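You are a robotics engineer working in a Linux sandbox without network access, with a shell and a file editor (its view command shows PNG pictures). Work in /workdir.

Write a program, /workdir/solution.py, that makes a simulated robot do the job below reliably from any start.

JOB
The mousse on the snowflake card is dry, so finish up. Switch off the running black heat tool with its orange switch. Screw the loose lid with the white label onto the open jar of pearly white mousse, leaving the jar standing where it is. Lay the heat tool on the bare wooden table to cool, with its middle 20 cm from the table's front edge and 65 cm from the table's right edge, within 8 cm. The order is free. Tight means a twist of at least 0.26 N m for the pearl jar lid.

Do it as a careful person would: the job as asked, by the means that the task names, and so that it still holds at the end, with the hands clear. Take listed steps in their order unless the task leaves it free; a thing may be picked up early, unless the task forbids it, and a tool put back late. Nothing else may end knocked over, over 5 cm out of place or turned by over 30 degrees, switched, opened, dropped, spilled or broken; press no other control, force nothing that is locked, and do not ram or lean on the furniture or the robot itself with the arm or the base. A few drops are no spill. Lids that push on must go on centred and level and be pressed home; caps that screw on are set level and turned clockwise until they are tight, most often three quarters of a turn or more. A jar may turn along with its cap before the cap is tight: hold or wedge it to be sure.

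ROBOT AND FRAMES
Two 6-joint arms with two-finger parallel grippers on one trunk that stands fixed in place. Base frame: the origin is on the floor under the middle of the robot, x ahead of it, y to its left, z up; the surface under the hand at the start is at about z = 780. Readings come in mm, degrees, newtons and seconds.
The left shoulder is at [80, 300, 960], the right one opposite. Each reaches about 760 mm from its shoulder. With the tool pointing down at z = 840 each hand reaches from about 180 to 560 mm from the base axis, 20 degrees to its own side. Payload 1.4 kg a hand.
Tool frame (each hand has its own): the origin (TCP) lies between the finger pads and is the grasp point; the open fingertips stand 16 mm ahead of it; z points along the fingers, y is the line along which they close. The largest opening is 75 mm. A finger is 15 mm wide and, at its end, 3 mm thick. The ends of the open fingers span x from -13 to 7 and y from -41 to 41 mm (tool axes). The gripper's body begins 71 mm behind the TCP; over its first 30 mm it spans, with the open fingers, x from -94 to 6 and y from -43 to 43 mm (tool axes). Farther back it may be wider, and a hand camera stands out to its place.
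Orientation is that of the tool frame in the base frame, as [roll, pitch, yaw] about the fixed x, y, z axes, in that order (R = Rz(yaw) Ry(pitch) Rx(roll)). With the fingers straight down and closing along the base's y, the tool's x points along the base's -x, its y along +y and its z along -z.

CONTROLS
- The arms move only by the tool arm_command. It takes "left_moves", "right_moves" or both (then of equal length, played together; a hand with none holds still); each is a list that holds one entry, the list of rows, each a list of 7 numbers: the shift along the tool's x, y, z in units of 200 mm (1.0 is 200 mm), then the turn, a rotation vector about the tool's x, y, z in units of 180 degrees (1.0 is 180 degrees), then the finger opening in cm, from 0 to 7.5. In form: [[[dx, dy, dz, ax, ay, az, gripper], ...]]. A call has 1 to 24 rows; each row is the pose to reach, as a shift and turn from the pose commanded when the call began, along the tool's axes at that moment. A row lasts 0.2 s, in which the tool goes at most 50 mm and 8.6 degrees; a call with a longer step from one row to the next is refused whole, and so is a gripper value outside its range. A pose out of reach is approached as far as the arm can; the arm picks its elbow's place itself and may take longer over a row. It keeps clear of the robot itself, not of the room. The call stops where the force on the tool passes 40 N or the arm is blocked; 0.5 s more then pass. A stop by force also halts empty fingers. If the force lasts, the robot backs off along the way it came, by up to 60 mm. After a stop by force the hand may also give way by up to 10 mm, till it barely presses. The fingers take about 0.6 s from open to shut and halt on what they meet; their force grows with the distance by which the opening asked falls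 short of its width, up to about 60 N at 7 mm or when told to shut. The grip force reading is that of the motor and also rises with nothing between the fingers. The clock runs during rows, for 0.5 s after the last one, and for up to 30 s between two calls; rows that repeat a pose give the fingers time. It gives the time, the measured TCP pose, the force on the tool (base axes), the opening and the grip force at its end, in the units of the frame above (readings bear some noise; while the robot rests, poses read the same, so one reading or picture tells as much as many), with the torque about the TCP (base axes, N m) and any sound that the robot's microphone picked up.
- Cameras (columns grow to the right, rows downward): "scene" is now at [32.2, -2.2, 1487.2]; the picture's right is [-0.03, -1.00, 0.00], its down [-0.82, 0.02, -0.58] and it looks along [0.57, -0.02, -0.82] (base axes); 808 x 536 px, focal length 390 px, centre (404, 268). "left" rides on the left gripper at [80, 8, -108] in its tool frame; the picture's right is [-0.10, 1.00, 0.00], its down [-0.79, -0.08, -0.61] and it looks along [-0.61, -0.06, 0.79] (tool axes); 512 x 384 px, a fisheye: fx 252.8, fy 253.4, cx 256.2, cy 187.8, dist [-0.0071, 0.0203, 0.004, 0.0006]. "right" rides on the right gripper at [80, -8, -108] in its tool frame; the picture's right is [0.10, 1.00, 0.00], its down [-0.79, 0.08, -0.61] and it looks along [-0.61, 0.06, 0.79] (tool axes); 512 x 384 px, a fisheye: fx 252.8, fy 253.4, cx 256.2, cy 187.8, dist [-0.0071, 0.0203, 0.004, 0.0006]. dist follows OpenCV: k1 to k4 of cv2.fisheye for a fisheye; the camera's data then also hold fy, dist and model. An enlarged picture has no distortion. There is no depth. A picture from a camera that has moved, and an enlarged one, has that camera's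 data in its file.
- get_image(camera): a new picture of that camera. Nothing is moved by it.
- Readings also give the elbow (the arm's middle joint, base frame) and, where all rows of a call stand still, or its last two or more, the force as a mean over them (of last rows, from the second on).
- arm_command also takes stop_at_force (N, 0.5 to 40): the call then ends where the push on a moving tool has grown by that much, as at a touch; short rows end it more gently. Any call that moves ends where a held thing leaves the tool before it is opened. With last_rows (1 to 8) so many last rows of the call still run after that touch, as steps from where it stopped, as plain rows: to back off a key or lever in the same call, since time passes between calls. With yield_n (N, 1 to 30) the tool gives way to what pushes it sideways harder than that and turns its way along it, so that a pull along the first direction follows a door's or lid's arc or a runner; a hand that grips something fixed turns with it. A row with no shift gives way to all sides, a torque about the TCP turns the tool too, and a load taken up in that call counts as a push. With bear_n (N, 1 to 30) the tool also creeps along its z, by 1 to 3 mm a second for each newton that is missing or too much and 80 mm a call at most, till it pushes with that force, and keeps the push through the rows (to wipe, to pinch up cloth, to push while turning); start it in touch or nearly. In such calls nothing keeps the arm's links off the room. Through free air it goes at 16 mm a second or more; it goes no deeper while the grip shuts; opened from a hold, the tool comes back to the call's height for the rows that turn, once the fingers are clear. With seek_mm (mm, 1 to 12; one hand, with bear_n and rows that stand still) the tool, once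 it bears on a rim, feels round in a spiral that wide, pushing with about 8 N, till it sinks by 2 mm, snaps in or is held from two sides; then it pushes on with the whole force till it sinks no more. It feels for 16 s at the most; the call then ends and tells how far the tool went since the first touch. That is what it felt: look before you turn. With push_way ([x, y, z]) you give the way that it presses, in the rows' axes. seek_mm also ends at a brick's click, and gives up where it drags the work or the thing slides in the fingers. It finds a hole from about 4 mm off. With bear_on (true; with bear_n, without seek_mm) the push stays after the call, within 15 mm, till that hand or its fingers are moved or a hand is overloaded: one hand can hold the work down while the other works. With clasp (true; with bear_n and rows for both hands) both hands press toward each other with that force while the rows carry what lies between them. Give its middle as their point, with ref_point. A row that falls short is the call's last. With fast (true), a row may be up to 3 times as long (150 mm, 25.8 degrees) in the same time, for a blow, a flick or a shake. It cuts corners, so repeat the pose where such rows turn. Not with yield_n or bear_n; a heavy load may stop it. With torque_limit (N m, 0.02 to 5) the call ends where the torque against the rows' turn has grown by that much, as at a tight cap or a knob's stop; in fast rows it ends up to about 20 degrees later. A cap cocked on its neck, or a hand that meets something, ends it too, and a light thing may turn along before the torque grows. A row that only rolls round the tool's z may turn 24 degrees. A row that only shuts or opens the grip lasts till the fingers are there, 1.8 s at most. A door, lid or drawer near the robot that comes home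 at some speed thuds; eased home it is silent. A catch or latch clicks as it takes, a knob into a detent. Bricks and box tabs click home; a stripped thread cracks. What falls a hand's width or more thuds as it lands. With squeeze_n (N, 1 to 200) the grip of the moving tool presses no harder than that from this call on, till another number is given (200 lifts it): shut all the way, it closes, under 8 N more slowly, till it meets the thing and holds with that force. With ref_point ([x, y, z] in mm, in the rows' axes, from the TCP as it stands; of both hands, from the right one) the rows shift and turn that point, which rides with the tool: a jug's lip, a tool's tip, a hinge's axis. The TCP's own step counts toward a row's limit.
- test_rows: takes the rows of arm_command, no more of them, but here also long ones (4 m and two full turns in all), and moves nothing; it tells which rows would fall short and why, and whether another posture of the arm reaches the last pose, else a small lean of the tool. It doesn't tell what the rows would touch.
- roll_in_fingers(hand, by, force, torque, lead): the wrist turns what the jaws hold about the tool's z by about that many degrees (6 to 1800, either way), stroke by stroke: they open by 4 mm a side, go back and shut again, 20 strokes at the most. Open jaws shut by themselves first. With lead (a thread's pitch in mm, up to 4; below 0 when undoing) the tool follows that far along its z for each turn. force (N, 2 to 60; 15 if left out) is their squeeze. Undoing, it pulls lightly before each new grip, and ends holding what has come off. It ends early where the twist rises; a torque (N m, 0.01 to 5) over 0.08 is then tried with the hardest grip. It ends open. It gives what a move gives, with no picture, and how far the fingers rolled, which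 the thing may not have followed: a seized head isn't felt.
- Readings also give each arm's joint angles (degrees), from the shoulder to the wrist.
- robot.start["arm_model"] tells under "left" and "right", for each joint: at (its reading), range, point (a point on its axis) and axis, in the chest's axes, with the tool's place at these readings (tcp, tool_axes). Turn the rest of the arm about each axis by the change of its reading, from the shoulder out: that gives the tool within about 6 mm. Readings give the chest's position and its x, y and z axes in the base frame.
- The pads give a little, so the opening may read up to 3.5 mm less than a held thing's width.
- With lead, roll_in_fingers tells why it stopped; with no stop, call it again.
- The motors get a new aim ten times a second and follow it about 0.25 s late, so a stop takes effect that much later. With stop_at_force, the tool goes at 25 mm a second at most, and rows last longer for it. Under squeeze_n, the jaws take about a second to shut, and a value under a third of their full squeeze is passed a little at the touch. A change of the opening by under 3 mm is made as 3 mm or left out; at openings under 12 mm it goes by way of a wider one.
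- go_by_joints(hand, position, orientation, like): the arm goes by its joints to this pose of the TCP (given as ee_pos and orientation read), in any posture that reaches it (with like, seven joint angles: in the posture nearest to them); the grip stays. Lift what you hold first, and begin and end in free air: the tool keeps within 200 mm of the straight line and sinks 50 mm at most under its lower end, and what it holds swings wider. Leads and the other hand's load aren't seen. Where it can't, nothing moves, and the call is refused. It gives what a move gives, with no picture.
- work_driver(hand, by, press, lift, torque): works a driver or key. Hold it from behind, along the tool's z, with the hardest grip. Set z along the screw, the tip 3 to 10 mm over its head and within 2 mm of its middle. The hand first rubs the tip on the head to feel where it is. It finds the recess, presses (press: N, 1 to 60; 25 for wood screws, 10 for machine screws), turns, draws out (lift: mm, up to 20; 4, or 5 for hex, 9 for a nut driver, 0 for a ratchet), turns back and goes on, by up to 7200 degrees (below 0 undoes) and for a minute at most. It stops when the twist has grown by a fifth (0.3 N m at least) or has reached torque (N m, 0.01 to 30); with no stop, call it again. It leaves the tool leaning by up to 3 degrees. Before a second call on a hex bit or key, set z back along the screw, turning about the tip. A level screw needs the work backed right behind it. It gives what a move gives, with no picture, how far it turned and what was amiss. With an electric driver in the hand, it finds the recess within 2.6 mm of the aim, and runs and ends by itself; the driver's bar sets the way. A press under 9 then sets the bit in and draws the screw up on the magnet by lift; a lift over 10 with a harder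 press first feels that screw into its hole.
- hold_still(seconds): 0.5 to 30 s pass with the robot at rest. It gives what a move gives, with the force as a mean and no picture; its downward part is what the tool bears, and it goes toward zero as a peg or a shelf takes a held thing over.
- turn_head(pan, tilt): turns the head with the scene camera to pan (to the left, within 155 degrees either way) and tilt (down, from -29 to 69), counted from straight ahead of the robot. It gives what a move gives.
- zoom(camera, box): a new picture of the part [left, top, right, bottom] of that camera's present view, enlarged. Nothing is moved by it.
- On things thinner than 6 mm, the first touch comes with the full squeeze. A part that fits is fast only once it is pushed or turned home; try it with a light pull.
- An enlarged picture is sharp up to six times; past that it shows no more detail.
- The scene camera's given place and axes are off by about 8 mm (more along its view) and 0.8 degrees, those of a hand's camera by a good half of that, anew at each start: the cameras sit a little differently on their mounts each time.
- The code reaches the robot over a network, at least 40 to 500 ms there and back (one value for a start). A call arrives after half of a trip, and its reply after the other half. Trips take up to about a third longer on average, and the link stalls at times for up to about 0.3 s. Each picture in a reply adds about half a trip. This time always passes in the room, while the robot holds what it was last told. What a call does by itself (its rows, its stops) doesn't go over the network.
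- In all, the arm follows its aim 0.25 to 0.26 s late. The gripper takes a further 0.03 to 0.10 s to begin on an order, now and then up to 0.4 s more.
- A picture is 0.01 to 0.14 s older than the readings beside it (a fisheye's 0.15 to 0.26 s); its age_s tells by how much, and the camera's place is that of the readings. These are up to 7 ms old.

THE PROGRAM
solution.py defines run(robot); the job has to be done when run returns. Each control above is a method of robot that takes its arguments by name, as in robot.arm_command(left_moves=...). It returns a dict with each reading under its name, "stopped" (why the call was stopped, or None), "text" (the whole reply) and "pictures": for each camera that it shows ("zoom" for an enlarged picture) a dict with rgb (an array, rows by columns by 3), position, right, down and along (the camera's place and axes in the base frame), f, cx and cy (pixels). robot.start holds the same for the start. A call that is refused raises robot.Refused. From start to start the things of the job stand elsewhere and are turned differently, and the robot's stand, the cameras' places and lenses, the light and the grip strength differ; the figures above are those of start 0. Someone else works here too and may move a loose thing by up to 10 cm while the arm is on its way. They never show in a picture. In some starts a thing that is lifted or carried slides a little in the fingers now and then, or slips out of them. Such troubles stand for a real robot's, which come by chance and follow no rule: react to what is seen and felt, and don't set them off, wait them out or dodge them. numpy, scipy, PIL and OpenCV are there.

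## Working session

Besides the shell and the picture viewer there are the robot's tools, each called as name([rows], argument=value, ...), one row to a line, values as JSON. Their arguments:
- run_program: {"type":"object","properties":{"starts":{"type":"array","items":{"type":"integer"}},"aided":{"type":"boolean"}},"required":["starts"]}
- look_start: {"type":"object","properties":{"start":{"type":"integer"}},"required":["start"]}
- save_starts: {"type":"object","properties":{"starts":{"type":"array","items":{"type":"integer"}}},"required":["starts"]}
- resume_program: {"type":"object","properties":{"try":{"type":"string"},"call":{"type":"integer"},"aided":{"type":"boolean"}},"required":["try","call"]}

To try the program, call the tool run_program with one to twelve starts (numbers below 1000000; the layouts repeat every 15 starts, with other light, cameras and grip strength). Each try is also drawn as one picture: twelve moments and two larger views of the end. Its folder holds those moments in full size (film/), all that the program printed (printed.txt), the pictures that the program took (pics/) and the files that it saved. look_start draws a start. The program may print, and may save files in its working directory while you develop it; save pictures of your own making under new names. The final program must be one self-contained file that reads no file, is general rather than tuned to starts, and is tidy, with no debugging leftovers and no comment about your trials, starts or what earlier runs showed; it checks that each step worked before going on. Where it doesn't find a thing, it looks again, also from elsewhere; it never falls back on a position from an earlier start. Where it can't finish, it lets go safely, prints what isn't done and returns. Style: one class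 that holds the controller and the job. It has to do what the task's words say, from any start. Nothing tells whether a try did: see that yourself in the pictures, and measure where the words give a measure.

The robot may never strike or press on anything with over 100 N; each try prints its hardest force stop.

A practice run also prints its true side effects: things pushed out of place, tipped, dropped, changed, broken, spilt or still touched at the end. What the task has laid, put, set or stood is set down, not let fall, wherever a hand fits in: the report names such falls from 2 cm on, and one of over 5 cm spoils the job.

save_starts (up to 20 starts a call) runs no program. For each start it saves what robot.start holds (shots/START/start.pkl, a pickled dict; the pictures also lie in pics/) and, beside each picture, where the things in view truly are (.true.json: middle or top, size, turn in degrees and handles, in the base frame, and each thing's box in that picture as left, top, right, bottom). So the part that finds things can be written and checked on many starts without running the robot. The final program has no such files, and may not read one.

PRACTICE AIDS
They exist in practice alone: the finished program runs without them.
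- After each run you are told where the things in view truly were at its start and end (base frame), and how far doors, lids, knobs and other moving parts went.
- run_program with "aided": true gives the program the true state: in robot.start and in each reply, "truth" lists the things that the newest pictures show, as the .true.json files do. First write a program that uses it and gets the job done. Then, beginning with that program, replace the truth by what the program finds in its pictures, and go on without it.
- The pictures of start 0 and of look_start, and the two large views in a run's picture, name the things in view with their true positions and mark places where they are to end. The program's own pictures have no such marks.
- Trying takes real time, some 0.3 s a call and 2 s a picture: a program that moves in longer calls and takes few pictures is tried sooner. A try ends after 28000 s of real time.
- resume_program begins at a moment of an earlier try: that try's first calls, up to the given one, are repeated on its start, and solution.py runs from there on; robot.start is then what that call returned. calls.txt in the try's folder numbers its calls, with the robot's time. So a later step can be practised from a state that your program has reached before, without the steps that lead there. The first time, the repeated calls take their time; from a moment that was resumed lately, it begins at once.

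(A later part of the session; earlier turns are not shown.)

```bash
cd /workdir && cat src/03_tool.py src/04_scene.py src/30_tool.py; cat dev/e11.py dev/e12.py dev/lib.py
```

```text
class HeatTool(NamedTuple):
    """The heat tool as seen: centre and axes (x to the nozzle, z to the rocker) of its orange ring."""
    centre: np.ndarray
    frame: np.ndarray
    rocker_angle: float
    running: bool

    def at(self, point):
        return self.centre + point @ self.frame.T


def heat_tool_candidates(pic):
    """Places in a wide picture where something orange lies on something black, the likeliest first."""
    xs, ys, height = np.arange(200.0, 900, 2), np.arange(-600.0, 600, 2), TABLE_Z + 2 * TOOL_RADIUS + 8
    flat = flat_view(pic, height * Z, X, Y, xs, ys)
    red, green, blue = np.moveaxis(np.log(flat + 10), -1, 0)
    colour = gaussian_filter(np.minimum(red - green, 2 * (green - blue)).clip(0, 0.7), 2.5)
    round_about = gaussian_filter(np.log(flat.max(2) + 10), 9)
    return peaks(colour * (np.percentile(round_about, 90) - round_about).clip(0, 1.0), xs, ys, height, 4)


def orange_outlines(pic):
    """The outlines of the orange patches of a picture, in pixels."""
    rgb = gaussian_filter(pic["rgb"].astype(np.float32), (0.8, 0.8, 0))
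    red, green, blue = np.moveaxis(np.log(rgb + 10), -1, 0)
    strength = (rgb[..., 0] - rgb[..., 2]) * ((red - green > 0.34) & (red - blue > 0.7))
    mask = strength > np.maximum(0.4 * cv2.dilate(strength, np.ones((7, 7))), 12)
    mask = cv2.resize(mask.astype(np.float32), None, fx=2, fy=2) > 0.45
    outlines = cv2.findContours(mask.astype(np.uint8), cv2.RETR_EXTERNAL, cv2.CHAIN_APPROX_NONE)[0]
    return [(line[::len(line) // 200 + 1, 0] + 0.5) / 2 for line in outlines if cv2.contourArea(line) > 200]


def distances_to_lines(points, starts, ends):
    step, offset = ends - starts, points[:, None] - starts
    along = ((offset * step).sum(2) / ((step ** 2).sum(1) + 1e-9)).clip(0, 1)
    return np.linalg.norm(offset - along[..., None] * step, axis=2).min(1)


def fit_heat_tool(pic, ring, rocker, centre, yaw, doubt):
    """Fit the heat tool to the outlines of its ring and rocker; the height of centre is known within doubt."""
    eye, angles = np.asarray(pic["position"], float), np.radians(np.arange(-180, 181, 6))
    spokes = np.stack([0 * angles, np.sin(angles), np.cos(angles)], 1)
    scale = np.linalg.norm(eye - centre) / pic["f"]

    def pose(x):
        return x[:3], turn(Z, x[3]) @ turn(Y, x[4]) @ turn(X, x[5])

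    def misfit(x, soft):
        (c, R), tipped = pose(x), turn(Y, x[6])
        facing = (spokes[:-1] + spokes[1:]) @ R.T @ (eye - c) > 2 * RING_RADIUS - 16
        edges = np.array([project(pic, c + (RING_RADIUS * spokes + s * RING_WIDTH / 2 * X) @ R.T) for s in (1, -1)])
        top = ROCKER * [[1, 1, 1], [1, -1, 1], [-1, -1, 1], [-1, 1, 1]] @ tipped.T
        box = project(pic, c + (PIVOT + np.vstack([top, top - np.outer(top[:, 2] - 1, tipped @ Z)])) @ R.T)
        hull = box[cv2.convexHull(box.astype(np.float32), returnPoints=False)[:, 0]]
        off = np.r_[distances_to_lines(ring, np.vstack(edges[:, :-1][:, facing]), np.vstack(edges[:, 1:][:, facing])),
                    distances_to_lines(rocker, hull, np.roll(hull, 1, 0))] * scale
        priors = (c[2] - centre[2]) / doubt, x[4] / 2, x[5] / 10, x[6] / ROCKER_ON - 0.5
        return np.r_[np.sqrt(np.log1p((off / soft) ** 2)), priors]

    x = np.r_[centre, yaw, 0, 0, ROCKER_ON / 2]
    for soft in (6.0, 1.5, 0.5):
        x = least_squares(misfit, x, args=(soft,), max_nfev=30).x
    close = misfit(x, 0.9)[:-4] < 0.83
    if min(close[:len(ring)].mean(), close[len(ring):].mean()) < 0.55:
        return None
    return HeatTool(*pose(x), x[6], lamp_lit(pic, *pose(x)))


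def find_heat_tool(pic, height, doubt):
    """The heat tool, whose axis is expected at this height within doubt; or None."""
    outlines = orange_outlines(pic)
    shapes = [on_plane(pic, outline, (height + PIVOT[2] + 2) * Z) for outline in outlines]
    sizes = [sorted(cv2.minAreaRect(shape[:, :2].astype(np.float32))[1]) for shape in shapes]
    for i, k in itertools.permutations(range(len(outlines)), 2):
        middle = shapes[i].mean(0)
        gaps = np.linalg.norm(shapes[k] - middle, axis=1)
        if 8 < sizes[i][0] < 28 and 14 < sizes[i][1] < 60 and sizes[k][1] > 28 and 7 < gaps.min() < 42:
            ahead = unit(middle - shapes[k][gaps < gaps.min() + 3].mean(0))
            centre = middle - PIVOT[0] * ahead - (PIVOT[2] + 2) * Z
            found = fit_heat_tool(pic, outlines[k], outlines[i], centre, heading(ahead), doubt)
            if found is not None:
                return found
    return None


def lamp_lit(pic, centre, frame):
    """Whether the heat tool's pilot lamp shines."""
    grid = np.arange(-4, 4.1, 0.25)
    flat = gaussian_filter(flat_view(pic, centre + frame @ LAMP, frame[:, 0], frame[:, 1], grid, grid)[..., 1], 3)
    return flat.max() > 170


def peaks(score, xs, ys, height, count):
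    """The places of the highest separate peaks of a map."""
    places = []
    for _ in range(count):
        i, k = np.unravel_index(score.argmax(), score.shape)
        places.append(np.array([xs[i], ys[k], height]))
        score = np.where(np.hypot(xs[:, None] - xs[i], ys - ys[k]) < 55, -np.inf, score)
    return places


def disc_candidates(pic, height, measure, inner, outer):
    """Places in a wide picture where measure is higher within inner than all round at outer, the likeliest first."""
    xs, ys = np.arange(130.0, 720, 2), np.arange(-500.0, 500, 2)
    image = measure(np.log(flat_view(pic, height * Z, X, Y, xs, ys) + 10))
    i, k = np.mgrid[-25:26, -25:26] * 2.0
    r, sector = np.hypot(i, k), np.floor(np.arctan2(k, i) / np.pi * 4) % 8

    def mean_over(area):
        return cv2.filter2D(image, -1, (area / area.sum()).astype(np.float32))

    steps = [mean_over((sector == n) & (r < inner)) - mean_over((sector == n) & (np.abs(r - outer) < 3))
             for n in range(8)]
    return peaks(np.sort(steps, 0)[:5].mean(0), xs, ys, height, 4)


def find_table_corner(pic):
    """The table's front right corner and the table's axes (away from the robot, to the left, up), or None."""
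    step, found = 4.0, []
    us, vs = np.arange(0.0, 1150, step), np.arange(-1250.0, 0, step)
    for yaw in range(-15, 16):
        axes = turn(Z, yaw)
        flat = np.log(flat_view(pic, TABLE_Z * Z, axes[:, 0], axes[:, 1], us, vs) + 10)
        off = flat - np.median(flat[(us > 280) & (us < 420)][:, vs > -220], axis=(0, 1))
        wood = np.exp(-(off[..., 1].clip(None, 0) / 0.35) ** 2 - ((off[..., 0] - off[..., 2]) / 0.16) ** 2)
        front = gaussian_filter1d(wood, 1.5, axis=0, order=1).clip(0)[:, vs > -750].mean(1) * (us < 400)
        right = gaussian_filter1d(wood, 1.5, axis=1, order=1).clip(0)[us > us[front.argmax()]].mean(0) * (vs < -450)
        corner = axes @ [us[front.argmax()], vs[right.argmax()], TABLE_Z]
        found.append((front.max() + right.max(), min(front.max(), right.max()), corner, axes))
    _, weakest, corner, axes = max(found, key=lambda entry: entry[0])
    return (corner, axes) if weakest > 0.025 else None


def clearance_map(pic, middle, ignored):
    """A function that tells how far points near middle lie from anything but bare wood and thin cord.

    What hides the table within a tool's radius of the ignored points doesn't count.
    """
    step = 2.0
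    grid = np.arange(-360, 361, step)

    def cells(points):
        return ((points - middle)[..., 1::-1] - grid[0]) / step

    flat = np.log(gaussian_filter(flat_view(pic, middle, X, Y, grid, grid), (1, 1, 0)) + 10)
    warmth, near = flat[..., 0] - flat[..., 2], np.abs(grid) < 120
    taken = (warmth < np.percentile(warmth[near][:, near], 70) - 0.2).astype(np.uint8)
    hidden = np.zeros_like(taken)
    cv2.polylines(hidden, [cells(on_plane(pic, project(pic, ignored), middle)).astype(np.int32)], False, 1,
                  int(2 * (TOOL_RADIUS + 10) / step))
    taken = taken[tuple(distance_transform_edt(hidden, return_distances=False, return_indices=True))]
    taken = cv2.morphologyEx(taken, cv2.MORPH_OPEN, cv2.getStructuringElement(cv2.MORPH_ELLIPSE, (9, 9)))
    room = distance_transform_edt(1 - taken) * step
    return lambda points: sample(room, cells(points) + 0.5)

    # ---------------------------------------------------------------- the heat tool

    def spot_heat_tool(self):
        return self.spot("the heat tool", heat_tool_candidates, 75,
                         lambda pic, _: find_heat_tool(pic, TABLE_Z + TOOL_RADIUS + 3, 4))

    def handy_yaw(self, point, direction):
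        """The heading of a line, taken the way round that suits the right arm at this point."""
        azimuth = self.azimuth("right", point)
        return azimuth + (heading(direction) - azimuth + 90) % 180 - 90

    def waist_pose(self, tool, away):
        """The right hand's pose that straddles the heat tool, leaning as far as reach demands."""
        target = tool.at(WAIST)
        for lean in range(34, 52, 2):
            R = pointing(self.handy_yaw(target, tool.frame[:, 0]), lean)
            if self.reaches("right", target, R, 46):
                return target + away * unit(Z - R[:, 2]), R
        raise Unfinished("the heat tool is out of reach")

    def rocker_pose(self, tool, away):
        """The right hand's pose that has one fingertip flat on each end of the rocker."""
        R = tilting(Z, tool.frame[:, 2]) @ pointing(self.handy_yaw(tool.centre, tool.frame[:, 1]))
        R = turn(tool.frame[:, 1], -2.0 * np.sign(tool.rocker_angle)) @ R
        p = tool.at(ROCKER_TOP + away * Z) - R @ FINGER_END
        if not self.reaches("right", p, R):
            raise Unfinished("the switch is out of reach")
        return p, R

    def look_at_heat_tool(self, tool):
        for radius in (55, 130):
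            found = find_heat_tool(self.close_up("right", tool.at(PIVOT / 2), radius), tool.centre[2], 20)
            if found is not None:
                return found
        raise Mishap("the hand's camera doesn't show the heat tool")

    def home_in(self, tool, pose, distances):
        """Come nearer to a pose at the heat tool by steps, following the tool with the hand's camera."""
        for away in distances:
            for _ in range(3):
                self.settle("right", *pose(tool, away), within=away / 12)
                before, tool = tool, self.look_at_heat_tool(tool)
                if np.linalg.norm(tool.centre - before.centre) < away / 4:
                    break
        return tool

    def level_rocker(self, tool, push):
        """Press the rocker into its middle position; the second fingertip keeps it from going beyond."""
        self.settle("right", *self.rocker_pose(tool, 6), within=1.0, pace=5)
        p, R = self.rocker_pose(tool, 1.5)
        way = -tool.frame @ turn(Y, 6.0 * np.sign(tool.rocker_angle)) @ Z
        self.bear("right", [(p, R)] * 2, np.outer([1.0, 2.0], way), FINGER_END)
        self.bear("right", [(p, R)] * 5, np.outer(np.linspace(2, push, 6)[1:], way), FINGER_END)
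        self.bear("right", [(p, R)] * 5, np.outer(np.linspace(push, 0, 6)[1:], way), FINGER_END)
        self.move("right", *self.rocker_pose(tool, 22), pace=8)

    def switch_off(self):
        """One go at switching the heat tool off; True if it is seen to be off."""
        tool = self.spot_heat_tool()
        if not tool.running:
            return True
        self.calibrate("right")
        self.move("right", *self.rocker_pose(tool, 80))
        self.set_grip("right", 1.4)
        tool = self.home_in(tool, self.rocker_pose, (50,))
        for push in (12, 16, 21, 26, 32):
            tool = self.home_in(tool, self.rocker_pose, (22,))
            if not tool.running:
                break
            self.level_rocker(tool, push)
        self.let_go("right")
        return False

    def find_goal(self):
        """The place on the table where the heat tool's middle belongs."""
        for pan, tilt in ((-45, 48), (-60, 42), (-30, 55)):
            found = find_table_corner(self.turn_head(pan, tilt))
            if found is not None:
                return found[0] + found[1] @ GOAL_FROM_CORNER
        raise Unfinished("the table's edges are not to be seen")

    def choose_bed(self, frame, R):
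        """The place near the goal, and the turn of the heat tool, that leave the most bare wood round it."""
        beds = []
        for angle in range(-90, 91, 6):
            turned = turn(Z, angle)
            if all(self.reaches("right", self.goal + turned @ frame @ (WAIST - TOOL_MIDDLE) + height * Z, turned @ R)
                   for height in (20, 90)):
                for shift in itertools.product(range(-24, 25, 8), range(-24, 25, 8), (0,)):
                    gaps = self.room(self.goal + shift + (TOOL_PARTS - TOOL_MIDDLE) @ (turned @ frame).T) - TOOL_GIRTHS
                    cost = np.sum((65 - gaps).clip(0) ** 2) + np.sum(np.square(shift)) + 2 * abs(angle)
                    beds.append((cost, self.goal + shift, angle))
        if not beds:
            raise Unfinished("the heat tool's place is out of reach")
        return min(beds, key=lambda bed: bed[0])[1:]

    def carry_heat_tool(self, spotted):
        """Take the heat tool by its waist, raise its nozzle off the card first, carry it low and set it down."""
        self.move("right", *self.waist_pose(spotted, 120))
        tool = self.home_in(spotted, self.waist_pose, (85, 45))
        p, R = self.waist_pose(tool, 0)
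        middle = tool.at(TOOL_MIDDLE)
        bed, angle = self.choose_bed(tool.frame, R)
        unmoved = np.linalg.norm(tool.centre - spotted.centre) < 35
        shift = (bed - (spotted.at(TOOL_MIDDLE) if unmoved else middle)) * [1, 1, 0]
        self.settle("right", p, R, within=2.5, pace=8)
        if abs(self.set_grip("right", 0, squeeze_n=SQUEEZE) - 2 * TOOL_RADIUS) > 6:
            raise Mishap("the fingers missed the heat tool")
        (p, R), heel = self.pose("right"), tool.at(HEEL)

        def carried(share, pitch, lift):
            raised, turned = turn(tool.frame[:, 1], -pitch), turn(Z, share * angle)
            return (middle + share * shift + lift * Z + turned @ (heel + raised @ (p - heel) - middle),
                    turned @ raised @ R)

        self.bear("right", [carried(0, pitch, 0) for pitch in (1, 2.5, 4, 5.5)],
                  np.outer([0.4, 0.7, 1, 1], TOOL_WEIGHT * Z), (middle - p) @ R)
        self.settle("right", *carried(0, 6, 16), within=5, pace=4)
        shares = np.linspace(0, 1, int(max(np.linalg.norm(shift) / 12, abs(angle) / 3)) + 2)[1:]
        self.follow("right", [carried(share, 6, 16) for share in shares])
        self.move("right", *carried(1, 1.5, 6), pace=4)
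        self.let_go("right")

    def lay_heat_tool(self):
        """One go at laying the heat tool in its place; True if it is seen to lie there."""
        if self.goal is None:
            self.goal = self.find_goal()
        tool = self.spot_heat_tool()
        if np.linalg.norm((tool.at(TOOL_MIDDLE) - self.goal)[:2]) < 48 and self.room is not None:
            if np.all(self.room(tool.at(TOOL_PARTS)) > TOOL_GIRTHS):
                return True
        self.room = clearance_map(self.turn_head(-15, 58), self.goal, tool.at(TOOL_PARTS[:-1]))
        self.calibrate("right")
        self.carry_heat_tool(tool)
        return False
def run(robot):
    j = Dev(robot); h='left'
    held = Lid(np.array([0,0,7.0]), unit(np.array([-.204,-.009,-1])))
    j.grip[h]=0
    try:
        j.press_lid(h, held, 0, [4,8]); j.press_lid(h, held, 0, np.linspace(8,29,5))
        for k in range(5):
            j.press_lid(h, held, 15, [36]*3); j.show(h, k, 'pearl jar lid'); print(j.aim[h], j.joints(h), j.state['left_joint angles'])
            print('   ', [l for l in j.state['text'].splitlines() if 'reach' in l or 'allow' in l], j.forward(h, j.aim[h])[0])
    except Exception as e: print(e)
    print(j.chain[h]['range'].T)
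JARS=[(0, [322.0, 6.0], [390.0, 160.0]), (1, [340.0, -40.0], [390.0, 160.0]), (2, [420.0, -60.0], [440.0, 110.0]), (3, [405.0, 23.0], [440.0, 160.0]), (4, [365.0, 16.0], [390.0, 160.0]), (5, [348.0, 41.0], [340.0, 160.0]), (6, [439.0, 72.0], [390.0, 160.0]), (7, [432.0, 69.0], [440.0, 160.0]), (8, [477.0, 96.0], [440.0, 210.0]), (9, [330.0, 51.0], [390.0, 210.0]), (10, [413.0, -17.0], [390.0, 160.0]), (11, [312.0, 26.0], [340.0, 160.0]), (12, [306.0, 93.0], [390.0, 210.0]), (13, [361.0, -31.0], [390.0, 160.0]), (14, [277.0, 72.0], [340.0, 160.0])]
def run(robot):
    j = Dev(robot); import re
    def test(h,poses):
        p0,R0=j.pose(h)
        rows=[[*((p-p0)@R0/200).tolist(), *(rotvec(R0.T@R)/180).tolist(), 7.5] for p,R in poses]
        return robot.test_rows(**{h+'_moves':[rows]})['text']
    def virt(h,top,yaw,f):
        p,R=j.lid_pose(Lid(top,Z),yaw,2,-5); q=j.inverse(h,p,R,j.chain[h]['at'])[0]
        tq=j.forward(h,q)[2].T@np.r_[-f*Z,np.cross(top-p,-f*Z)/200]/1000
        return j.forward(h,q+np.degrees(tq/STIFFNESS))[:2]
    shown=0
    for s,jar,lid in JARS:
        if jar[0]>345: continue
        top=np.r_[jar,815.]
        for h in ('left','right'):
            az=j.azimuth(h,top); out=[]
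            for f in (38,14):
                m=''
                for a in range(110,-111,-10):
                    if not j.reaches(h,*j.lid_pose(Lid(top,Z),az+a,2,-5)): m+=' '; continue
                    p,R=virt(h,top,az+a,f)
                    t=test(h,[(p+[60,0,120],pointing(az)),(p+[60,0,120],R),(p,R)])
                    ok='every row is in reach' in t; m+='#' if ok else '.'
                    if not ok and shown<2: print(t); shown+=1
                out.append(m)
            print(s,jar,h[0],round(az),*out,sep=' | ')
import glob,pickle,sys
exec(''.join(open(f).read() for f in sorted(glob.glob('/workdir/src/[0-8]*.py'))))
np.set_printoptions(precision=2,suppress=True,linewidth=200)
sys.path.insert(0,'/workdir/dev')
from mont import mont
def data(run): return pickle.load(open(f'/workdir/runs/{run}/data.pkl','rb'))
def bgr(pic): return np.ascontiguousarray(pic['rgb'][:,:,::-1])
```

```bash
cd /workdir && ls runs; grep -n "" runs/017_start0/log.txt | sed -n '1,200p' | cut -c1-220 | tail -70
```

```text
002_start0
003_start0
003_start3
004_start2
004_start5
004_start8
005_start0
006_start0
007_start0
008_start0
009_start0
010_start0
011_start8
012_start8
013_start5
013_start8
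014_start8
015_start8
016_start8
017_start0
017_start1
017_start2
017_start6
018_start0
019_start0
020_start0
021_start0
022_start0
92:    lid [259.3  47.9 816.6] [0.9 1.8] rel [19.   0.1  2. ]
93:grip l t 286.0 [257.3  46.3 822.5] F [-0.5  1.1 -0.3] T [-2.  2. -1.] w 72.0 lid [263, 53, 809] 176.0 0 jar [263, 53, 795] 85.0 0 
94:    lid [258.   47.2 816.6] [1.1 1.7] rel [-0.  -0.1  6. ]
95:/screw_lid/turn_lid/press_lid/bear l t 288.5 [254.2  49.4 816.9] F [-1.4  1.5 25.2] T [-41. -63.  -1.] w 72.0 lid [263, 54, 808] 176.0 0 jar [263, 54, 795] 85.0 0 
96:/screw_lid/turn_lid/press_lid/bear l t 289.3 [253.4  49.8 815.2] F [-0.8  1.2 27.9] T [-32. -55.  11.] w 72.0 lid [263, 54, 808] 175.0 0 jar [263, 54, 795] 85.0 0 
97:/screw_lid/turn_lid/press_lid/bear l t 289.3 [253.4  49.8 815.2] F [-0.8  1.2 27.9] T [-32. -55.  11.] w 72.0 lid [263, 54, 808] 175.0 0 jar [263, 54, 795] 85.0 0 
98:Trouble: row 1 steps farther than a row can; nothing moved
99:grip l t 293.5 [247.6  59.4 801.1] F [-1.1  1.1 18.4] T [-4. -2. -4.] w 75.1 lid [251, 62, 808] 178.0 0 jar [251, 62, 795] 88.0 0 stopped in row 2 (left hand): the force on the tool passed its limit at 67 N (the readi
100:    lid [245.7  55.7 816.5] [0.8 1.7] rel [57.5 14.7 54. ]
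101:    lid [245.6  54.4 816.1] [0.9 1.9] rel [29.1 -0.2 32.2]
102:    lid [245.8  55.1 816.4] [0.9 1.8] rel [19.  -0.2  1.5]
103:grip l t 317.5 [244.   52.9 822.3] F [ 1.3 -1.9 -0.3] T [1. 6. 1.] w 71.8 lid [250, 62, 809] 179.0 0 jar [250, 62, 795] 88.0 0 
104:    lid [245.9  55.7 816.4] [0.9 1.9] rel [-2.4 -0.   6.4]
105:/screw_lid/turn_lid/press_lid/bear l t 320.0 [240.6  55.5 816.7] F [-0.5  1.  25.4] T [-14. -33.  -1.] w 71.8 lid [250, 62, 808] 179.0 0 jar [250, 62, 795] 88.0 0 
106:/screw_lid/turn_lid/press_lid/bear l t 320.9 [240.7  55.7 816.6] F [-0.6 -0.3 25.4] T [ -3. -24.   4.] w 71.8 lid [250, 62, 808] 178.0 0 jar [250, 62, 795] 88.0 0 
107:/screw_lid/turn_lid/press_lid/bear l t 320.9 [240.7  55.7 816.6] F [-0.6 -0.3 25.4] T [ -3. -24.   4.] w 71.8 lid [250, 62, 808] 178.0 0 jar [250, 62, 795] 88.0 0 
108:Trouble: row 1 steps farther than a row can; nothing moved
109:grip l t 325.1 [232.4  67.8 801.1] F [ 0.2 -0.6 15.7] T [-9. -7. -2.] w 75.1 lid [235, 71, 809] -173.0 0 jar [235, 71, 795] 97.0 0 stopped in row 2 (left hand): the force on the tool passed its limit at 50 N (the rea
110:    lid [230.3  63.2 816.4] [0.9 1.6] rel [55.  12.4 54.6]
111:    lid [230.2  62.2 816.2] [1.  1.8] rel [29.3 -0.8 31.1]
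112:    lid [231.3  63.6 816.8] [0.9 1.8] rel [18.2 -0.2  2.1]
113:grip l t 346.2 [230.3  61.  823.5] F [ 0.4  0.4 -0.2] T [-9. -1. -1.] w 71.8 lid [236, 69, 809] -172.0 0 jar [236, 69, 795] 98.0 0 
114:    lid [231.4  62.5 816.4] [1.2 1.7] rel [-0.6 -0.1  7.3]
115:/screw_lid/turn_lid/press_lid/bear l t 347.7 [229.6  61.5 822.5] F [ 2.2  0.9 10.4] T [-1. 13. -3.] w 71.8 lid [237, 69, 808] -172.0 0 jar [237, 69, 795] 98.0 0 
116:/screw_lid/turn_lid/press_lid/bear l t 348.6 [229.6  61.5 822.5] F [1.3 0.  9.7] T [ 2.  7. -7.] w 71.8 lid [237, 69, 808] -172.0 0 jar [237, 69, 795] 98.0 0 
117:/screw_lid/turn_lid/press_lid/bear l t 348.6 [229.6  61.5 822.5] F [1.3 0.  9.7] T [ 2.  7. -7.] w 71.8 lid [237, 69, 808] -172.0 0 jar [237, 69, 795] 98.0 0 
118:Trouble: row 1 steps farther than a row can; nothing moved
119:grip l t 352.9 [225.1  67.6 822.4] F [0.  0.9 1.8] T [-7.  1.  2.] w 75.1 lid [232, 73, 809] -170.0 0 jar [232, 73, 795] 99.0 0 
120:    lid [221.8  70.  816.5] [0.9 1.6] rel [58.6 13.3 52.4]
121:    lid [221.9  68.9 816.4] [1.  1.8] rel [29.3 -0.9 30.9]
122:    lid [222.5  69.5 816.3] [1.  1.8] rel [19.8 -0.7  1.7]
123:grip l t 371.0 [221.1  67.2 821.9] F [-2.2  4.2 -0.3] T [-2. -3.  0.] w 71.5 lid [228, 75, 809] -169.0 0 jar [228, 75, 795] 101.0 0 
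124:    lid [222.2  68.8 816.1] [1.5 1.5] rel [-0.9 -0.1  6.1]
125:/screw_lid/turn_lid/press_lid/bear l t 372.1 [221.   67.2 821.6] F [-0.7  2.   4.3] T [ -4. -13.  -5.] w 71.5 lid [228, 75, 809] -169.0 0 jar [228, 75, 795] 101.0 0 
126:/screw_lid/turn_lid/press_lid/bear l t 373.0 [221.   67.2 821.6] F [1.  2.3 4.1] T [ -9. -13.   0.] w 71.5 lid [228, 75, 809] -169.0 0 jar [228, 75, 795] 101.0 0 
127:/screw_lid/turn_lid/press_lid/bear l t 373.0 [221.   67.2 821.6] F [1.  2.3 4.1] T [ -9. -13.   0.] w 71.5 lid [228, 75, 809] -169.0 0 jar [228, 75, 795] 101.0 0 
128:Trouble: row 1 steps farther than a row can; nothing moved
129:grip l t 377.5 [218.7  69.7 822.5] F [ 0.3 -0.  -0.6] T [-5. -5. -1.] w 75.1 lid [226, 78, 809] -169.0 0 jar [226, 78, 795] 101.0 0 
130:    lid [219.5  72.1 816.8] [0.9 1.6] rel [57.  12.5 52.1]
131:    lid [219.4  70.7 816.4] [1.  1.8] rel [29.7 -1.6 32.1]
132:    lid [220.9  72.7 816.8] [1.  1.7] rel [18.4 -0.1  1.6]
133:grip l t 396.9 [219.8  69.4 822.9] F [0.5 0.7 0.3] T [ 1.  3. -1.] w 71.5 lid [226, 77, 809] -168.0 0 jar [226, 77, 795] 101.0 0 
134:    lid [220.4  70.2 815.9] [1.2 1.7] rel [ 0.2 -0.1  7.1]
135:/screw_lid/turn_lid/press_lid/bear l t 398.0 [219.8  69.3 822.5] F [ 1.  -0.3  6.1] T [ 2. 18.  3.] w 71.5 lid [226, 77, 808] -168.0 0 jar [226, 77, 795] 101.0 0 
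136:/screw_lid/turn_lid/press_lid/bear l t 398.9 [219.7  69.4 822.6] F [0.3 0.7 4.5] T [ 0.  8. -4.] w 71.5 lid [226, 77, 808] -168.0 0 jar [226, 77, 795] 101.0 0 
137:/screw_lid/turn_lid/press_lid/bear l t 398.9 [219.7  69.4 822.6] F [0.3 0.7 4.5] T [ 0.  8. -4.] w 71.5 lid [226, 77, 808] -168.0 0 jar [226, 77, 795] 101.0 0 
138:Trouble: row 1 steps farther than a row can; nothing moved
139:grip l t 403.1 [217.1  73.7 823.9] F [-1.3  1.7 -1.1] T [-7. -8.  1.] w 75.1 lid [224, 79, 809] -168.0 0 jar [224, 79, 795] 101.0 0 
140:    lid [217.9  73.3 816.5] [0.9 1.6] rel [56.8 11.8 54.6]
141:    lid [217.4  72.  816.3] [1.  1.8] rel [29.5  0.5 31.7]
142:    lid [219.1  73.9 816.6] [0.9 1.8] rel [18.3 -0.   2. ]
143:grip l t 422.6 [218.   73.  822.1] F [-0.4  1.8  0.2] T [-6. -1.  2.] w 71.5 lid [223, 79, 809] -168.0 0 jar [223, 79, 795] 102.0 0 
144:    lid [218.   72.7 816.1] [1.2 1.6] rel [ 1.3 -0.1  5.8]
145:/screw_lid/turn_lid/press_lid/bear l t 423.8 [218.2  73.2 822. ] F [ 0.3 -0.5  1.9] T [-9. -4. -3.] w 71.5 lid [223, 79, 809] -168.0 0 jar [223, 79, 795] 102.0 0 
146:/screw_lid/turn_lid/press_lid/bear l t 424.6 [218.3  73.3 822. ] F [-0.8 -0.1  1.8] T [-5. -3. -2.] w 71.5 lid [223, 79, 809] -168.0 0 jar [223, 79, 795] 102.0 0 
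147:/screw_lid/turn_lid/press_lid/bear l t 425.5 [218.3  73.2 821.9] F [0.7 0.8 1.8] T [ 2. -1. -1.] w 71.5 lid [223, 79, 809] -167.0 0 jar [223, 79, 795] 102.0 0 
148:/screw_lid/turn_lid/press_lid/bear l t 425.5 [218.3  73.2 821.9] F [0.7 0.8 1.8] T [ 2. -1. -1.] w 71.5 lid [223, 79, 809] -167.0 0 jar [223, 79, 795] 102.0 0 
149:Trouble: row 1 steps farther than a row can; nothing moved
150:grip l t 430.0 [214.4  78.1 823.5] F [ 0.1  0.5 -2.7] T [-2. -2. -3.] w 75.1 lid [220, 84, 809] -168.0 0 jar [220, 84, 795] 102.0 0 
151:    lid [214.7  76.9 816.5] [0.9 1.6] rel [57.9 14.3 53.7]
152:    lid [214.5  75.8 816.4] [1.  1.8] rel [28.7 -0.4 30.9]
153:    lid [215.6  76.9 816.4] [1.  1.8] rel [19.2 -0.6  1.6]
154:grip l t 452.4 [214.9  75.  824.3] F [ 0.7  0.1 -0.2] T [2. 3. 0.] w 71.6 lid [221, 82, 809] -167.0 0 jar [221, 81, 795] 103.0 0 
155:    lid [215.1  75.1 816.2] [1.2 1.9] rel [ 1.2 -0.   8.1]
156:/screw_lid/turn_lid/press_lid/bear l t 453.6 [214.7  75.3 824.1] F [ 0.4  3.4 -0.3] T [-4.  2. -2.] w 71.6 lid [221, 82, 809] -167.0 0 jar [221, 82, 795] 103.0 0 
157:/screw_lid/turn_lid/press_lid/bear l t 454.5 [215.   75.2 824.2] F [ 0.5 -1.6  0.1] T [-3.  2. -2.] w 71.6 lid [221, 82, 809] -167.0 0 jar [221, 82, 795] 103.0 0 
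158:/screw_lid/turn_lid/press_lid/bear l t 454.5 [215.   75.2 824.2] F [ 0.5 -1.6  0.1] T [-3.  2. -2.] w 71.6 lid [221, 82, 809] -167.0 0 jar [221, 82, 795] 103.0 0 
159:Trouble: row 1 steps farther than a row can; nothing moved
160:grip l t 458.8 [212.   78.6 830. ] F [ 0.8 -0.3 -3. ] T [-7.  1. -2.] w 75.1 lid [216, 86, 809] -167.0 0 jar [216, 86, 795] 103.0 0 
161:Not done: screwing the lid on tight
```

```bash
cd /workdir && grep -n "" runs/017_start0/log.txt | sed -n '25,92p' | cut -c1-200; ls runs/017_start0 runs/017_start0/film; cat runs/021_start0/printed.txt | head -40; cat runs/022_start0/printed.txt | cut -c1-400
```

```text
25:    lid [386.6 154.8 793. ] [0.1 1.4] rel [49.4 16.2 75.8]
26:    lid [386.9 154.7 793.1] [0.  1.6] rel [28.  -1.2 28. ]
27:    lid [388.  156.4 793.6] [-0.1  1.6] rel [19.  -1.6  0.6]
28:grip l t 107.5 [388.  153.5 799.7] F [-0.3  0.7  0.5] T [ 2. -2.  0.] w 71.8 lid [391, 159, 787] -91.0 0 jar [322, 6, 795] 79.0 0 
29:    lid [388.3 154.7 792.8] [0.2 1.6] rel [ 0.  -0.1  7. ]
30:    offset [42.9 56.6 18. ] true [41.  57.  18.2] held [ 0.1 -0.2  6.6] [-11.6  -0.4]
31:    offset [25.1 49.8 18.5] true [23.  50.  18.2] held [0.2 0.1 6.7] [-11.7  -0.5]
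32:    offset [-0.8  0.4 28.3] true [-1.   0.  27.2] held [ 0. -0.  7.] [-11.7  -0.5]
33:lose_jar/set_lid_on/press_lid/bear l t 122.3 [316.4  -0.9 824.2] F [ 0.2 -1.4  6.8] T [29. -6. -2.] w 71.8 lid [321, 5, 810] -114.0 2 jar [321, 5, 796] 80.0 1 
34:   sunk to [ 0.1  0.3 -6.9]
35:/screw_lid/turn_lid/press_lid/bear l t 124.6 [312.9   0.6 819.1] F [ 0.3 -1.2 25.4] T [57. 52. -2.] w 71.8 lid [320, 4, 809] -114.0 0 jar [320, 4, 795] 79.0 0 
36:/screw_lid/turn_lid/press_lid/bear l t 126.4 [310.5   1.1 814.6] F [ 1.1 -1.3 32.9] T [  7. -12.  12.] w 71.8 lid [320, 4, 809] -128.0 0 jar [320, 4, 795] 79.0 0 
37:/screw_lid/turn_lid/press_lid/bear l t 128.2 [310.1   1.2 814.1] F [-0.9  2.1 35.8] T [-53. -53.  17.] w 71.8 lid [320, 4, 809] -142.0 0 jar [320, 4, 795] 79.0 0 
38:/screw_lid/turn_lid/press_lid/bear l t 129.5 [310.3   1.2 814.1] F [-1.1  1.3 35. ] T [-88. -76.  13.] w 71.8 lid [321, 4, 809] -148.0 0 jar [321, 4, 795] 79.0 0 
39:/screw_lid/turn_lid/press_lid/bear l t 130.7 [310.2   1.4 813.8] F [-1.5  2.5 34.2] T [-72. -67.  10.] w 71.8 lid [321, 4, 809] -148.0 0 jar [320, 4, 795] 79.0 0 
40:/screw_lid/turn_lid/press_lid/bear l t 132.6 [310.6   1.5 813.7] F [-0.1  0.2 35.9] T [ -8. -26.  13.] w 71.8 lid [321, 4, 809] -147.0 0 jar [320, 4, 795] 79.0 0 
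41:/screw_lid/turn_lid/press_lid/bear l t 132.6 [310.6   1.5 813.7] F [-0.1  0.2 35.9] T [ -8. -26.  13.] w 71.8 lid [321, 4, 809] -147.0 0 jar [320, 4, 795] 79.0 0 
42:Trouble: row 1 steps farther than a row can; nothing moved
43:grip l t 136.9 [307.3   5.2 800.6] F [-0.8  2.3 26. ] T [-16. -18.   0.] w 74.9 lid [315, 14, 809] -148.0 0 jar [315, 14, 795] 79.0 0 stopped in row 2 (left hand): the force on the tool passed its 
44:    lid [306.9  10.9 817. ] [0.8 1.7] rel [57.6 17.3 53.2]
45:    lid [307.5   9.8 817.8] [0.8 1.9] rel [27.8 -1.7 29.7]
46:    lid [307.9  10.2 817. ] [0.8 1.9] rel [20.7 -0.2  2.9]
47:grip l t 156.9 [306.1   7.3 822.9] F [-2.1  2.8  0.4] T [-7. -9.  3.] w 71.6 lid [312, 16, 809] -149.0 0 jar [312, 16, 795] 78.0 0 
48:    lid [308.   10.6 816.7] [1.1 1.8] rel [-2.7  0.   6.7]
49:/screw_lid/turn_lid/press_lid/bear l t 159.4 [302.6   8.9 817.4] F [-0.7  2.1 25.8] T [  2. -13.  -4.] w 71.6 lid [312, 16, 809] -149.0 0 jar [312, 16, 795] 78.0 0 
50:/screw_lid/turn_lid/press_lid/bear l t 161.3 [300.8  10.4 813.8] F [ 2.1 -0.4 33.1] T [20. -4. 14.] w 71.6 lid [312, 16, 809] -163.0 0 jar [312, 16, 795] 78.0 0 
51:/screw_lid/turn_lid/press_lid/bear l t 162.6 [300.6  10.8 813.5] F [ 0.8  0.5 35.4] T [-74. -90.  13.] w 71.6 lid [312, 16, 809] -169.0 0 jar [312, 16, 795] 78.0 0 
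52:/screw_lid/turn_lid/press_lid/bear l t 163.8 [300.3  11.1 813.4] F [-0.2  0.7 35.4] T [-61. -84.  13.] w 71.6 lid [312, 16, 809] -171.0 0 jar [312, 16, 795] 78.0 0 
53:/screw_lid/turn_lid/press_lid/bear l t 163.8 [300.3  11.1 813.4] F [-0.2  0.7 35.4] T [-61. -84.  13.] w 71.6 lid [312, 16, 809] -171.0 0 jar [312, 16, 795] 78.0 0 
54:Trouble: row 1 steps farther than a row can; nothing moved
55:grip l t 168.0 [297.2  16.6 800.6] F [ 0.3  1.3 28.1] T [-15.  -7.   4.] w 75.1 lid [304, 26, 809] -167.0 0 jar [304, 26, 795] 81.0 0 stopped in row 2 (left hand): the force on the tool passed its 
56:    lid [295.7  22.3 816.7] [0.8 1.7] rel [57.3 17.2 54.4]
57:    lid [295.8  21.  816.4] [0.9 1.9] rel [28.5  0.4 32.4]
58:    lid [297.9  23.4 816.7] [0.8 1.8] rel [18.3 -0.2  1. ]
59:grip l t 191.9 [296.7  20.3 823.1] F [ 1.5 -0.7 -0. ] T [-5.  9. -4.] w 71.6 lid [302, 27, 809] -167.0 0 jar [302, 27, 795] 81.0 0 
60:    lid [297.   20.7 816.4] [0.8 1.8] rel [ 0.7 -0.   6.7]
61:/screw_lid/turn_lid/press_lid/bear l t 194.4 [293.8  22.4 818.7] F [ 0.9 -0.3 25.9] T [10.  0.  7.] w 71.6 lid [302, 27, 809] -167.0 0 jar [302, 27, 795] 81.0 0 
62:/screw_lid/turn_lid/press_lid/bear l t 196.2 [292.2  23.7 814.6] F [ 0.8  0.  32.1] T [-2. -6. 15.] w 71.6 lid [302, 27, 808] 179.0 0 jar [302, 27, 795] 81.0 0 
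63:/screw_lid/turn_lid/press_lid/bear l t 197.0 [291.9  23.8 814.4] F [-0.4  1.9 32.9] T [-10.  -8.  16.] w 71.6 lid [302, 27, 808] 177.0 0 jar [302, 27, 795] 81.0 0 
64:/screw_lid/turn_lid/press_lid/bear l t 198.9 [292.   23.6 814.2] F [ 1.4 -0.1 35.2] T [-20. -37.  13.] w 71.6 lid [302, 27, 809] 178.0 0 jar [302, 27, 795] 81.0 0 
65:/screw_lid/turn_lid/press_lid/bear l t 198.9 [292.   23.6 814.2] F [ 1.4 -0.1 35.2] T [-20. -37.  13.] w 71.6 lid [302, 27, 809] 178.0 0 jar [302, 27, 795] 81.0 0 
66:Trouble: row 1 steps farther than a row can; nothing moved
67:grip l t 203.2 [288.5  29.8 800.6] F [-1.3  2.9 30.9] T [-18. -18.   1.] w 74.9 lid [292, 36, 809] -180.0 0 jar [292, 36, 795] 83.0 0 stopped in row 2 (left hand): the force on the tool passed its 
68:    lid [284.7  31.3 816.5] [0.8 1.7] rel [56.8 16.8 56.1]
69:    lid [285.2  29.8 816.4] [0.8 1.8] rel [29.5 -0.5 30.6]
70:    lid [286.1  31.8 817. ] [0.8 1.8] rel [18.4  0.4  1.4]
71:grip l t 225.8 [285.1  29.1 822.9] F [-1.3  3.2  0.3] T [-5.  4. -1.] w 72.0 lid [291, 37, 809] 179.0 0 jar [291, 37, 795] 82.0 0 
72:    lid [285.8  30.2 816.1] [0.9 1.7] rel [-0.1 -0.1  6.9]
73:/screw_lid/turn_lid/press_lid/bear l t 228.4 [281.9  31.5 817.7] F [-0.8  1.7 25.2] T [-19. -21.   8.] w 72.0 lid [291, 37, 809] 179.0 0 jar [291, 37, 795] 82.0 0 
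74:/screw_lid/turn_lid/press_lid/bear l t 229.6 [280.4  32.3 814.8] F [-1.4  1.7 32.3] T [-65. -83.  15.] w 72.0 lid [291, 37, 808] 170.0 0 jar [291, 37, 795] 82.0 0 
75:/screw_lid/turn_lid/press_lid/bear l t 230.5 [280.4  32.3 814.8] F [-1.3  1.  32. ] T [-55. -80.  11.] w 72.0 lid [291, 37, 808] 170.0 0 jar [291, 37, 795] 82.0 0 
76:/screw_lid/turn_lid/press_lid/bear l t 230.5 [280.4  32.3 814.8] F [-1.3  1.  32. ] T [-55. -80.  11.] w 72.0 lid [291, 37, 808] 170.0 0 jar [291, 37, 795] 82.0 0 
77:Trouble: row 1 steps farther than a row can; nothing moved
78:grip l t 234.7 [276.1  40.3 801. ] F [-1.1  2.2 24. ] T [-7. -6.  1.] w 75.1 lid [279, 45, 808] 174.0 0 jar [279, 45, 795] 85.0 0 stopped in row 2 (left hand): the force on the tool passed its limi
79:    lid [272.8  39.6 816.6] [0.8 1.6] rel [57.5 16.  54.6]
80:    lid [273.2  38.2 816.4] [0.8 1.8] rel [27.9  1.4 32.8]
81:    lid [273.   39.1 816.3] [0.8 1.9] rel [20.  -0.6  2.2]
82:grip l t 255.3 [270.6  38.1 823.1] F [-1.1  2.5 -0.2] T [-6. -2. -6.] w 71.8 lid [276, 45, 809] 173.0 0 jar [276, 45, 796] 84.0 0 
83:    lid [271.2  39.3 817.1] [1.1 1.6] rel [-0.3  0.1  6.2]
84:/screw_lid/turn_lid/press_lid/bear l t 257.8 [266.9  40.3 818.2] F [-0.1  1.9 24.3] T [-24. -29.  -3.] w 71.8 lid [276, 46, 808] 173.0 0 jar [276, 46, 795] 84.0 0 
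85:/screw_lid/turn_lid/press_lid/bear l t 258.7 [265.7  41.7 814.7] F [ 1.   1.  29.3] T [ 6. -5. 12.] w 71.8 lid [276, 46, 808] 171.0 0 jar [276, 46, 795] 84.0 0 
86:/screw_lid/turn_lid/press_lid/bear l t 259.9 [265.3  41.5 814.3] F [ 2.1  1.8 34.4] T [  0. -15.   0.] w 71.8 lid [276, 46, 808] 174.0 0 jar [276, 46, 795] 84.0 0 
87:/screw_lid/turn_lid/press_lid/bear l t 259.9 [265.3  41.5 814.3] F [ 2.1  1.8 34.4] T [  0. -15.   0.] w 71.8 lid [276, 46, 808] 174.0 0 jar [276, 46, 795] 84.0 0 
88:Trouble: row 1 steps farther than a row can; nothing moved
89:grip l t 264.6 [261.5  49.3 800.4] F [-0.   0.9 33.8] T [-18. -26.   3.] w 74.9 lid [265, 53, 809] 176.0 0 jar [265, 53, 795] 86.0 0 stopped in row 2 (left hand): the force on the tool passed its l
90:    lid [257.7  47.1 816.3] [0.9 1.7] rel [57.5 12.9 53.6]
91:    lid [257.7  46.1 816.4] [0.9 1.8] rel [28.2 -0.8 29.9]
92:    lid [259.3  47.9 816.6] [0.9 1.8] rel [19.   0.1  2. ]
runs/017_start0:
calls.txt
data.pkl
film
film.png
log.txt
pics
printed.txt
solution.py

runs/017_start0/film:
00_0s.png
01_23s.png
02_53s.png
03_87s.png
04_125s.png
05_170s.png
06_222s.png
07_286s.png
08_332s.png
09_384s.png
10_432s.png
11_464s.png
{'stopped': None, 'text': "left hand would fall short: row 7, 8, 9, 10, 11, 12, 13, 14, 15, 16, 17, 18, 19, 20, 21, 22, 23 (row 7: the arm would meet the robot's body; short by 8.0 mm and 0.0 degrees; no clear posture reaches the last pose from here; it does with the tool turned by [-7.0, 29.0, 0.0] degrees about the base axes)", 'left hand would fall short': "row 7, 8, 9, 10, 11, 12, 13, 14, 15, 16, 17, 18, 19, 20, 21, 22, 23 (row 7: the arm would meet the robot's body; short by 8.0 mm and 0.0 degrees; no clear posture reaches the last pose from here; it does with the tool turned by [-7.0, 29.0, 0.0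] degrees about the base axes)", 'truth': [{'name': 'heat tool switch', 'centre': [567.0, -103.0, 841.0], 'handles': [[567.0, -102.0, 845.0]], 'moves': 'turns', 'axis': [-0.71, 0.7, 0.0], 'pivot': [567.0, -103.0, 840.0], 'now': 14.0, 'shut_open': [0.0, 14.0]}, {'name': 'pearl mousse jar', 'centre': [322.0, 6.0, 795.0], 'size': [70.0, 70.0, 30.0], 'yaw': 79.0, 'tilt': 0, 'foot_top_z': [780.0, 810.0]}, {'name': 'heat tool', 'centre': [591.0, -78.0, 813.0], 'size': [244.0, 52.0, 52.0], 'yaw': 45.0, 'tilt': 0, 'foot_top_z': [787.0, 839.0]}, {'name': 'craft table', 'centre': [652.0, 0.0, 390.0], 'size': [1700.0, 903.0, 780.0], 'yaw': -90.0, 'tilt': 0, 'foot_top_z': [0.0, 780.0]}, {'name': 'pearl jar lid', 'centre': [390.0, 160.0, 787.0], 'size': [73.0, 73.0, 14.0], 'yaw': -90.0, 'tilt': 0, 'foot_top_z': [780.0, 793.0]}, {'name': 'craft spatula', 'centre': [350.0, 404.0, 786.0], 'size': [189.0, 25.0, 13.0], 'yaw': -90.0, 'tilt': 0, 'foot_top_z': [779.0, 792.0]}, {'name': 'plain teal card', 'centre': [545.0, 385.0, 780.0], 'corners': [[604.0, 319.0, 780.0], [594.0, 459.0, 780.0], [486.0, 451.0, 780.0], [496.0, 311.0, 780.0]], 'top_z': 780.0, 'own_corners': [[486.0, 451.0, 780.0], [496.0, 311.0, 780.0], [604.0, 319.0, 780.0], [594.0, 459.0, 780.0]], 'lies_open': 1.0}, {'name': 'heat tool cord', 'centre': [605.0, -409.0, 788.0], 'corners': [[814.0, -410.0, 783.0], [506.0, -164.0, 813.0], [482.0, -530.0, 783.0], [600.0, -575.0, 839.0]], 'top_z': 839.0}, {'name': 'right tape strip', 'centre': [633.0, -132.0, 789.0], 'size': [41.0, 61.0, 3.0], 'yaw': -90.0, 'tilt': 0, 'foot_top_z': [786.0, 791.0]}, {'name': 'wire stand', 'centre': [632.0, -102.0, 813.0], 'handles': [[632.0, -113.0, 835.0]], 'moves': 'turns', 'axis': [0.0, 0.0, 1.0], 'pivot': [638.0, -60.0, 813.0], 'now': 0.0, 'shut_open':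 [0.0, 65.0]}, {'name': 'white card', 'centre': [680.0, 390.0, 780.0], 'corners': [[740.0, 455.0, 780.0], [632.0, 464.0, 780.0], [620.0, 325.0, 780.0], [728.0, 316.0, 780.0]], 'top_z': 780.0, 'own_corners': [[632.0, 464.0, 780.0], [620.0, 325.0, 780.0], [728.0, 316.0, 780.0], [740.0, 455.0, 780.0]], 'lies_open': 1.0}, {'name': 'snowflake stencil', 'centre': [627.0, -57.0, 787.0], 'size': [136.0, 180.0, 0.0], 'yaw': -84.0, 'tilt': 0, 'foot_top_z': [787.0, 787.0]}, {'name': 'left tape strip', 'centre': [593.0, 4.0, 789.0], 'size': [29.0, 55.0, 3.0], 'yaw': -90.0, 'tilt': 0, 'foot_top_z': [786.0, 791.0]}, {'name': 'heat tool plug', 'centre': [630.0, -575.0, 828.0], 'size': [36.0, 40.0, 43.0], 'yaw': -90.0, 'tilt': 0, 'foot_top_z': [806.0, 849.0]}, {'name': 'teal snowflake card', 'centre': [662.0, 46.0, 787.0], 'corners': [[748.0, 29.0, 787.0], [656.0, 134.0, 787.0], [575.0, 62.0, 787.0], [668.0, -43.0, 788.0]], 'top_z': 788.0, 'own_corners': [[575.0, 62.0, 787.0], [668.0, -43.0, 788.0], [748.0, 29.0, 787.0], [656.0, 134.0, 787.0]], 'lies_open': 1.0}, {'name': 'far tape strip', 'centre': [713.0, -35.0, 789.0], 'size': [83.0, 32.0, 3.0], 'yaw': -90.0, 'tilt': 0, 'foot_top_z': [786.0, 791.0]}]}
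741 60 13 12 tcp [283  60 741] cam [183.1  45.1 830. ] 189.0 the arm would meet the robot's body
815 60 13 12 tcp [187  60 815] cam [ 87.1  45.1 904. ] 98.0 the arm would meet the robot's body
900 60 13 12 every row is in reach
741 0 0 12 tcp [289   0 741] cam [188.3   8.  830. ] 188.0 the arm would meet the robot's body
741 120 30 12 tcp [277 120 741] cam [185.8  76.6 830. ] 201.0 the arm would meet the robot's body
741 180 45 12 tcp [259 180 741] cam [182.1 114.4 830. ] 215.0 the arm would meet the robot's body
741 240 50 12 tcp [253 240 741] cam [182.1 168.  830. ] 248.0 the arm would meet the robot's body
741 -50 -10 12 tcp [283 -50 741] cam [185.2 -24.6 830. ] 187.0 the arm would meet the robot's body
741 60 -30 12 tcp [271  60 741] cam [187.8 117.3 830. ] 221.0 the arm would meet the robot's body
741 60 45 12 tcp [259  60 741] cam [182.1  -5.6 830. ] 182.0 the arm would meet the robot's body
741 60 -60 12 tcp [223  60 741] cam [179.6 151.2 830. ] 235.0 the arm would meet the robot's body
741 60 13 0 tcp [253  60 741] cam [173.3  49.8 849. ] 180.0 the arm would meet the robot's body
741 60 -120 12 tcp [253  60 741] cam [310.3 143.2 830. ] 342.0 the arm would meet the robot's body
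0 | [322.0, 6.0] | l | -48 | ####################### | #######################
0 | [322.0, 6.0] | r | 49 | ####################### | #######################
left hand would fall short: row 2 (row 2: joint 4 at its end (1 is at the shoulder); short by 2.0 mm and 3.0 degrees; another posture of the arm reaches the last pose)
left hand would fall short: row 2 (row 2: joint 4 at its end (1 is at the shoulder); short by 2.0 mm and 17.0 degrees; another posture of the arm reaches the last pose)
1 | [340.0, -40.0] | l | -51 | ######################. | .###################...
1 | [340.0, -40.0] | r | 43 | ####################### | #######################
9 | [330.0, 51.0] | l | -43 | ####################### | #######################
9 | [330.0, 51.0] | r | 52 | .###################### | ...##################..
11 | [312.0, 26.0] | l | -47 | ####################### | #######################
11 | [312.0, 26.0] | r | 52 | ################...#### | #######################
12 | [306.0, 93.0] | l | -40 | ####################### | #######################
12 | [306.0, 93.0] | r | 58 | ..#############.....##. | .......................
14 | [277.0, 72.0] | l | -46 | ##..#############...... | #######################
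14 | [277.0, 72.0] | r | 60 | .......######.......... | .######################
```

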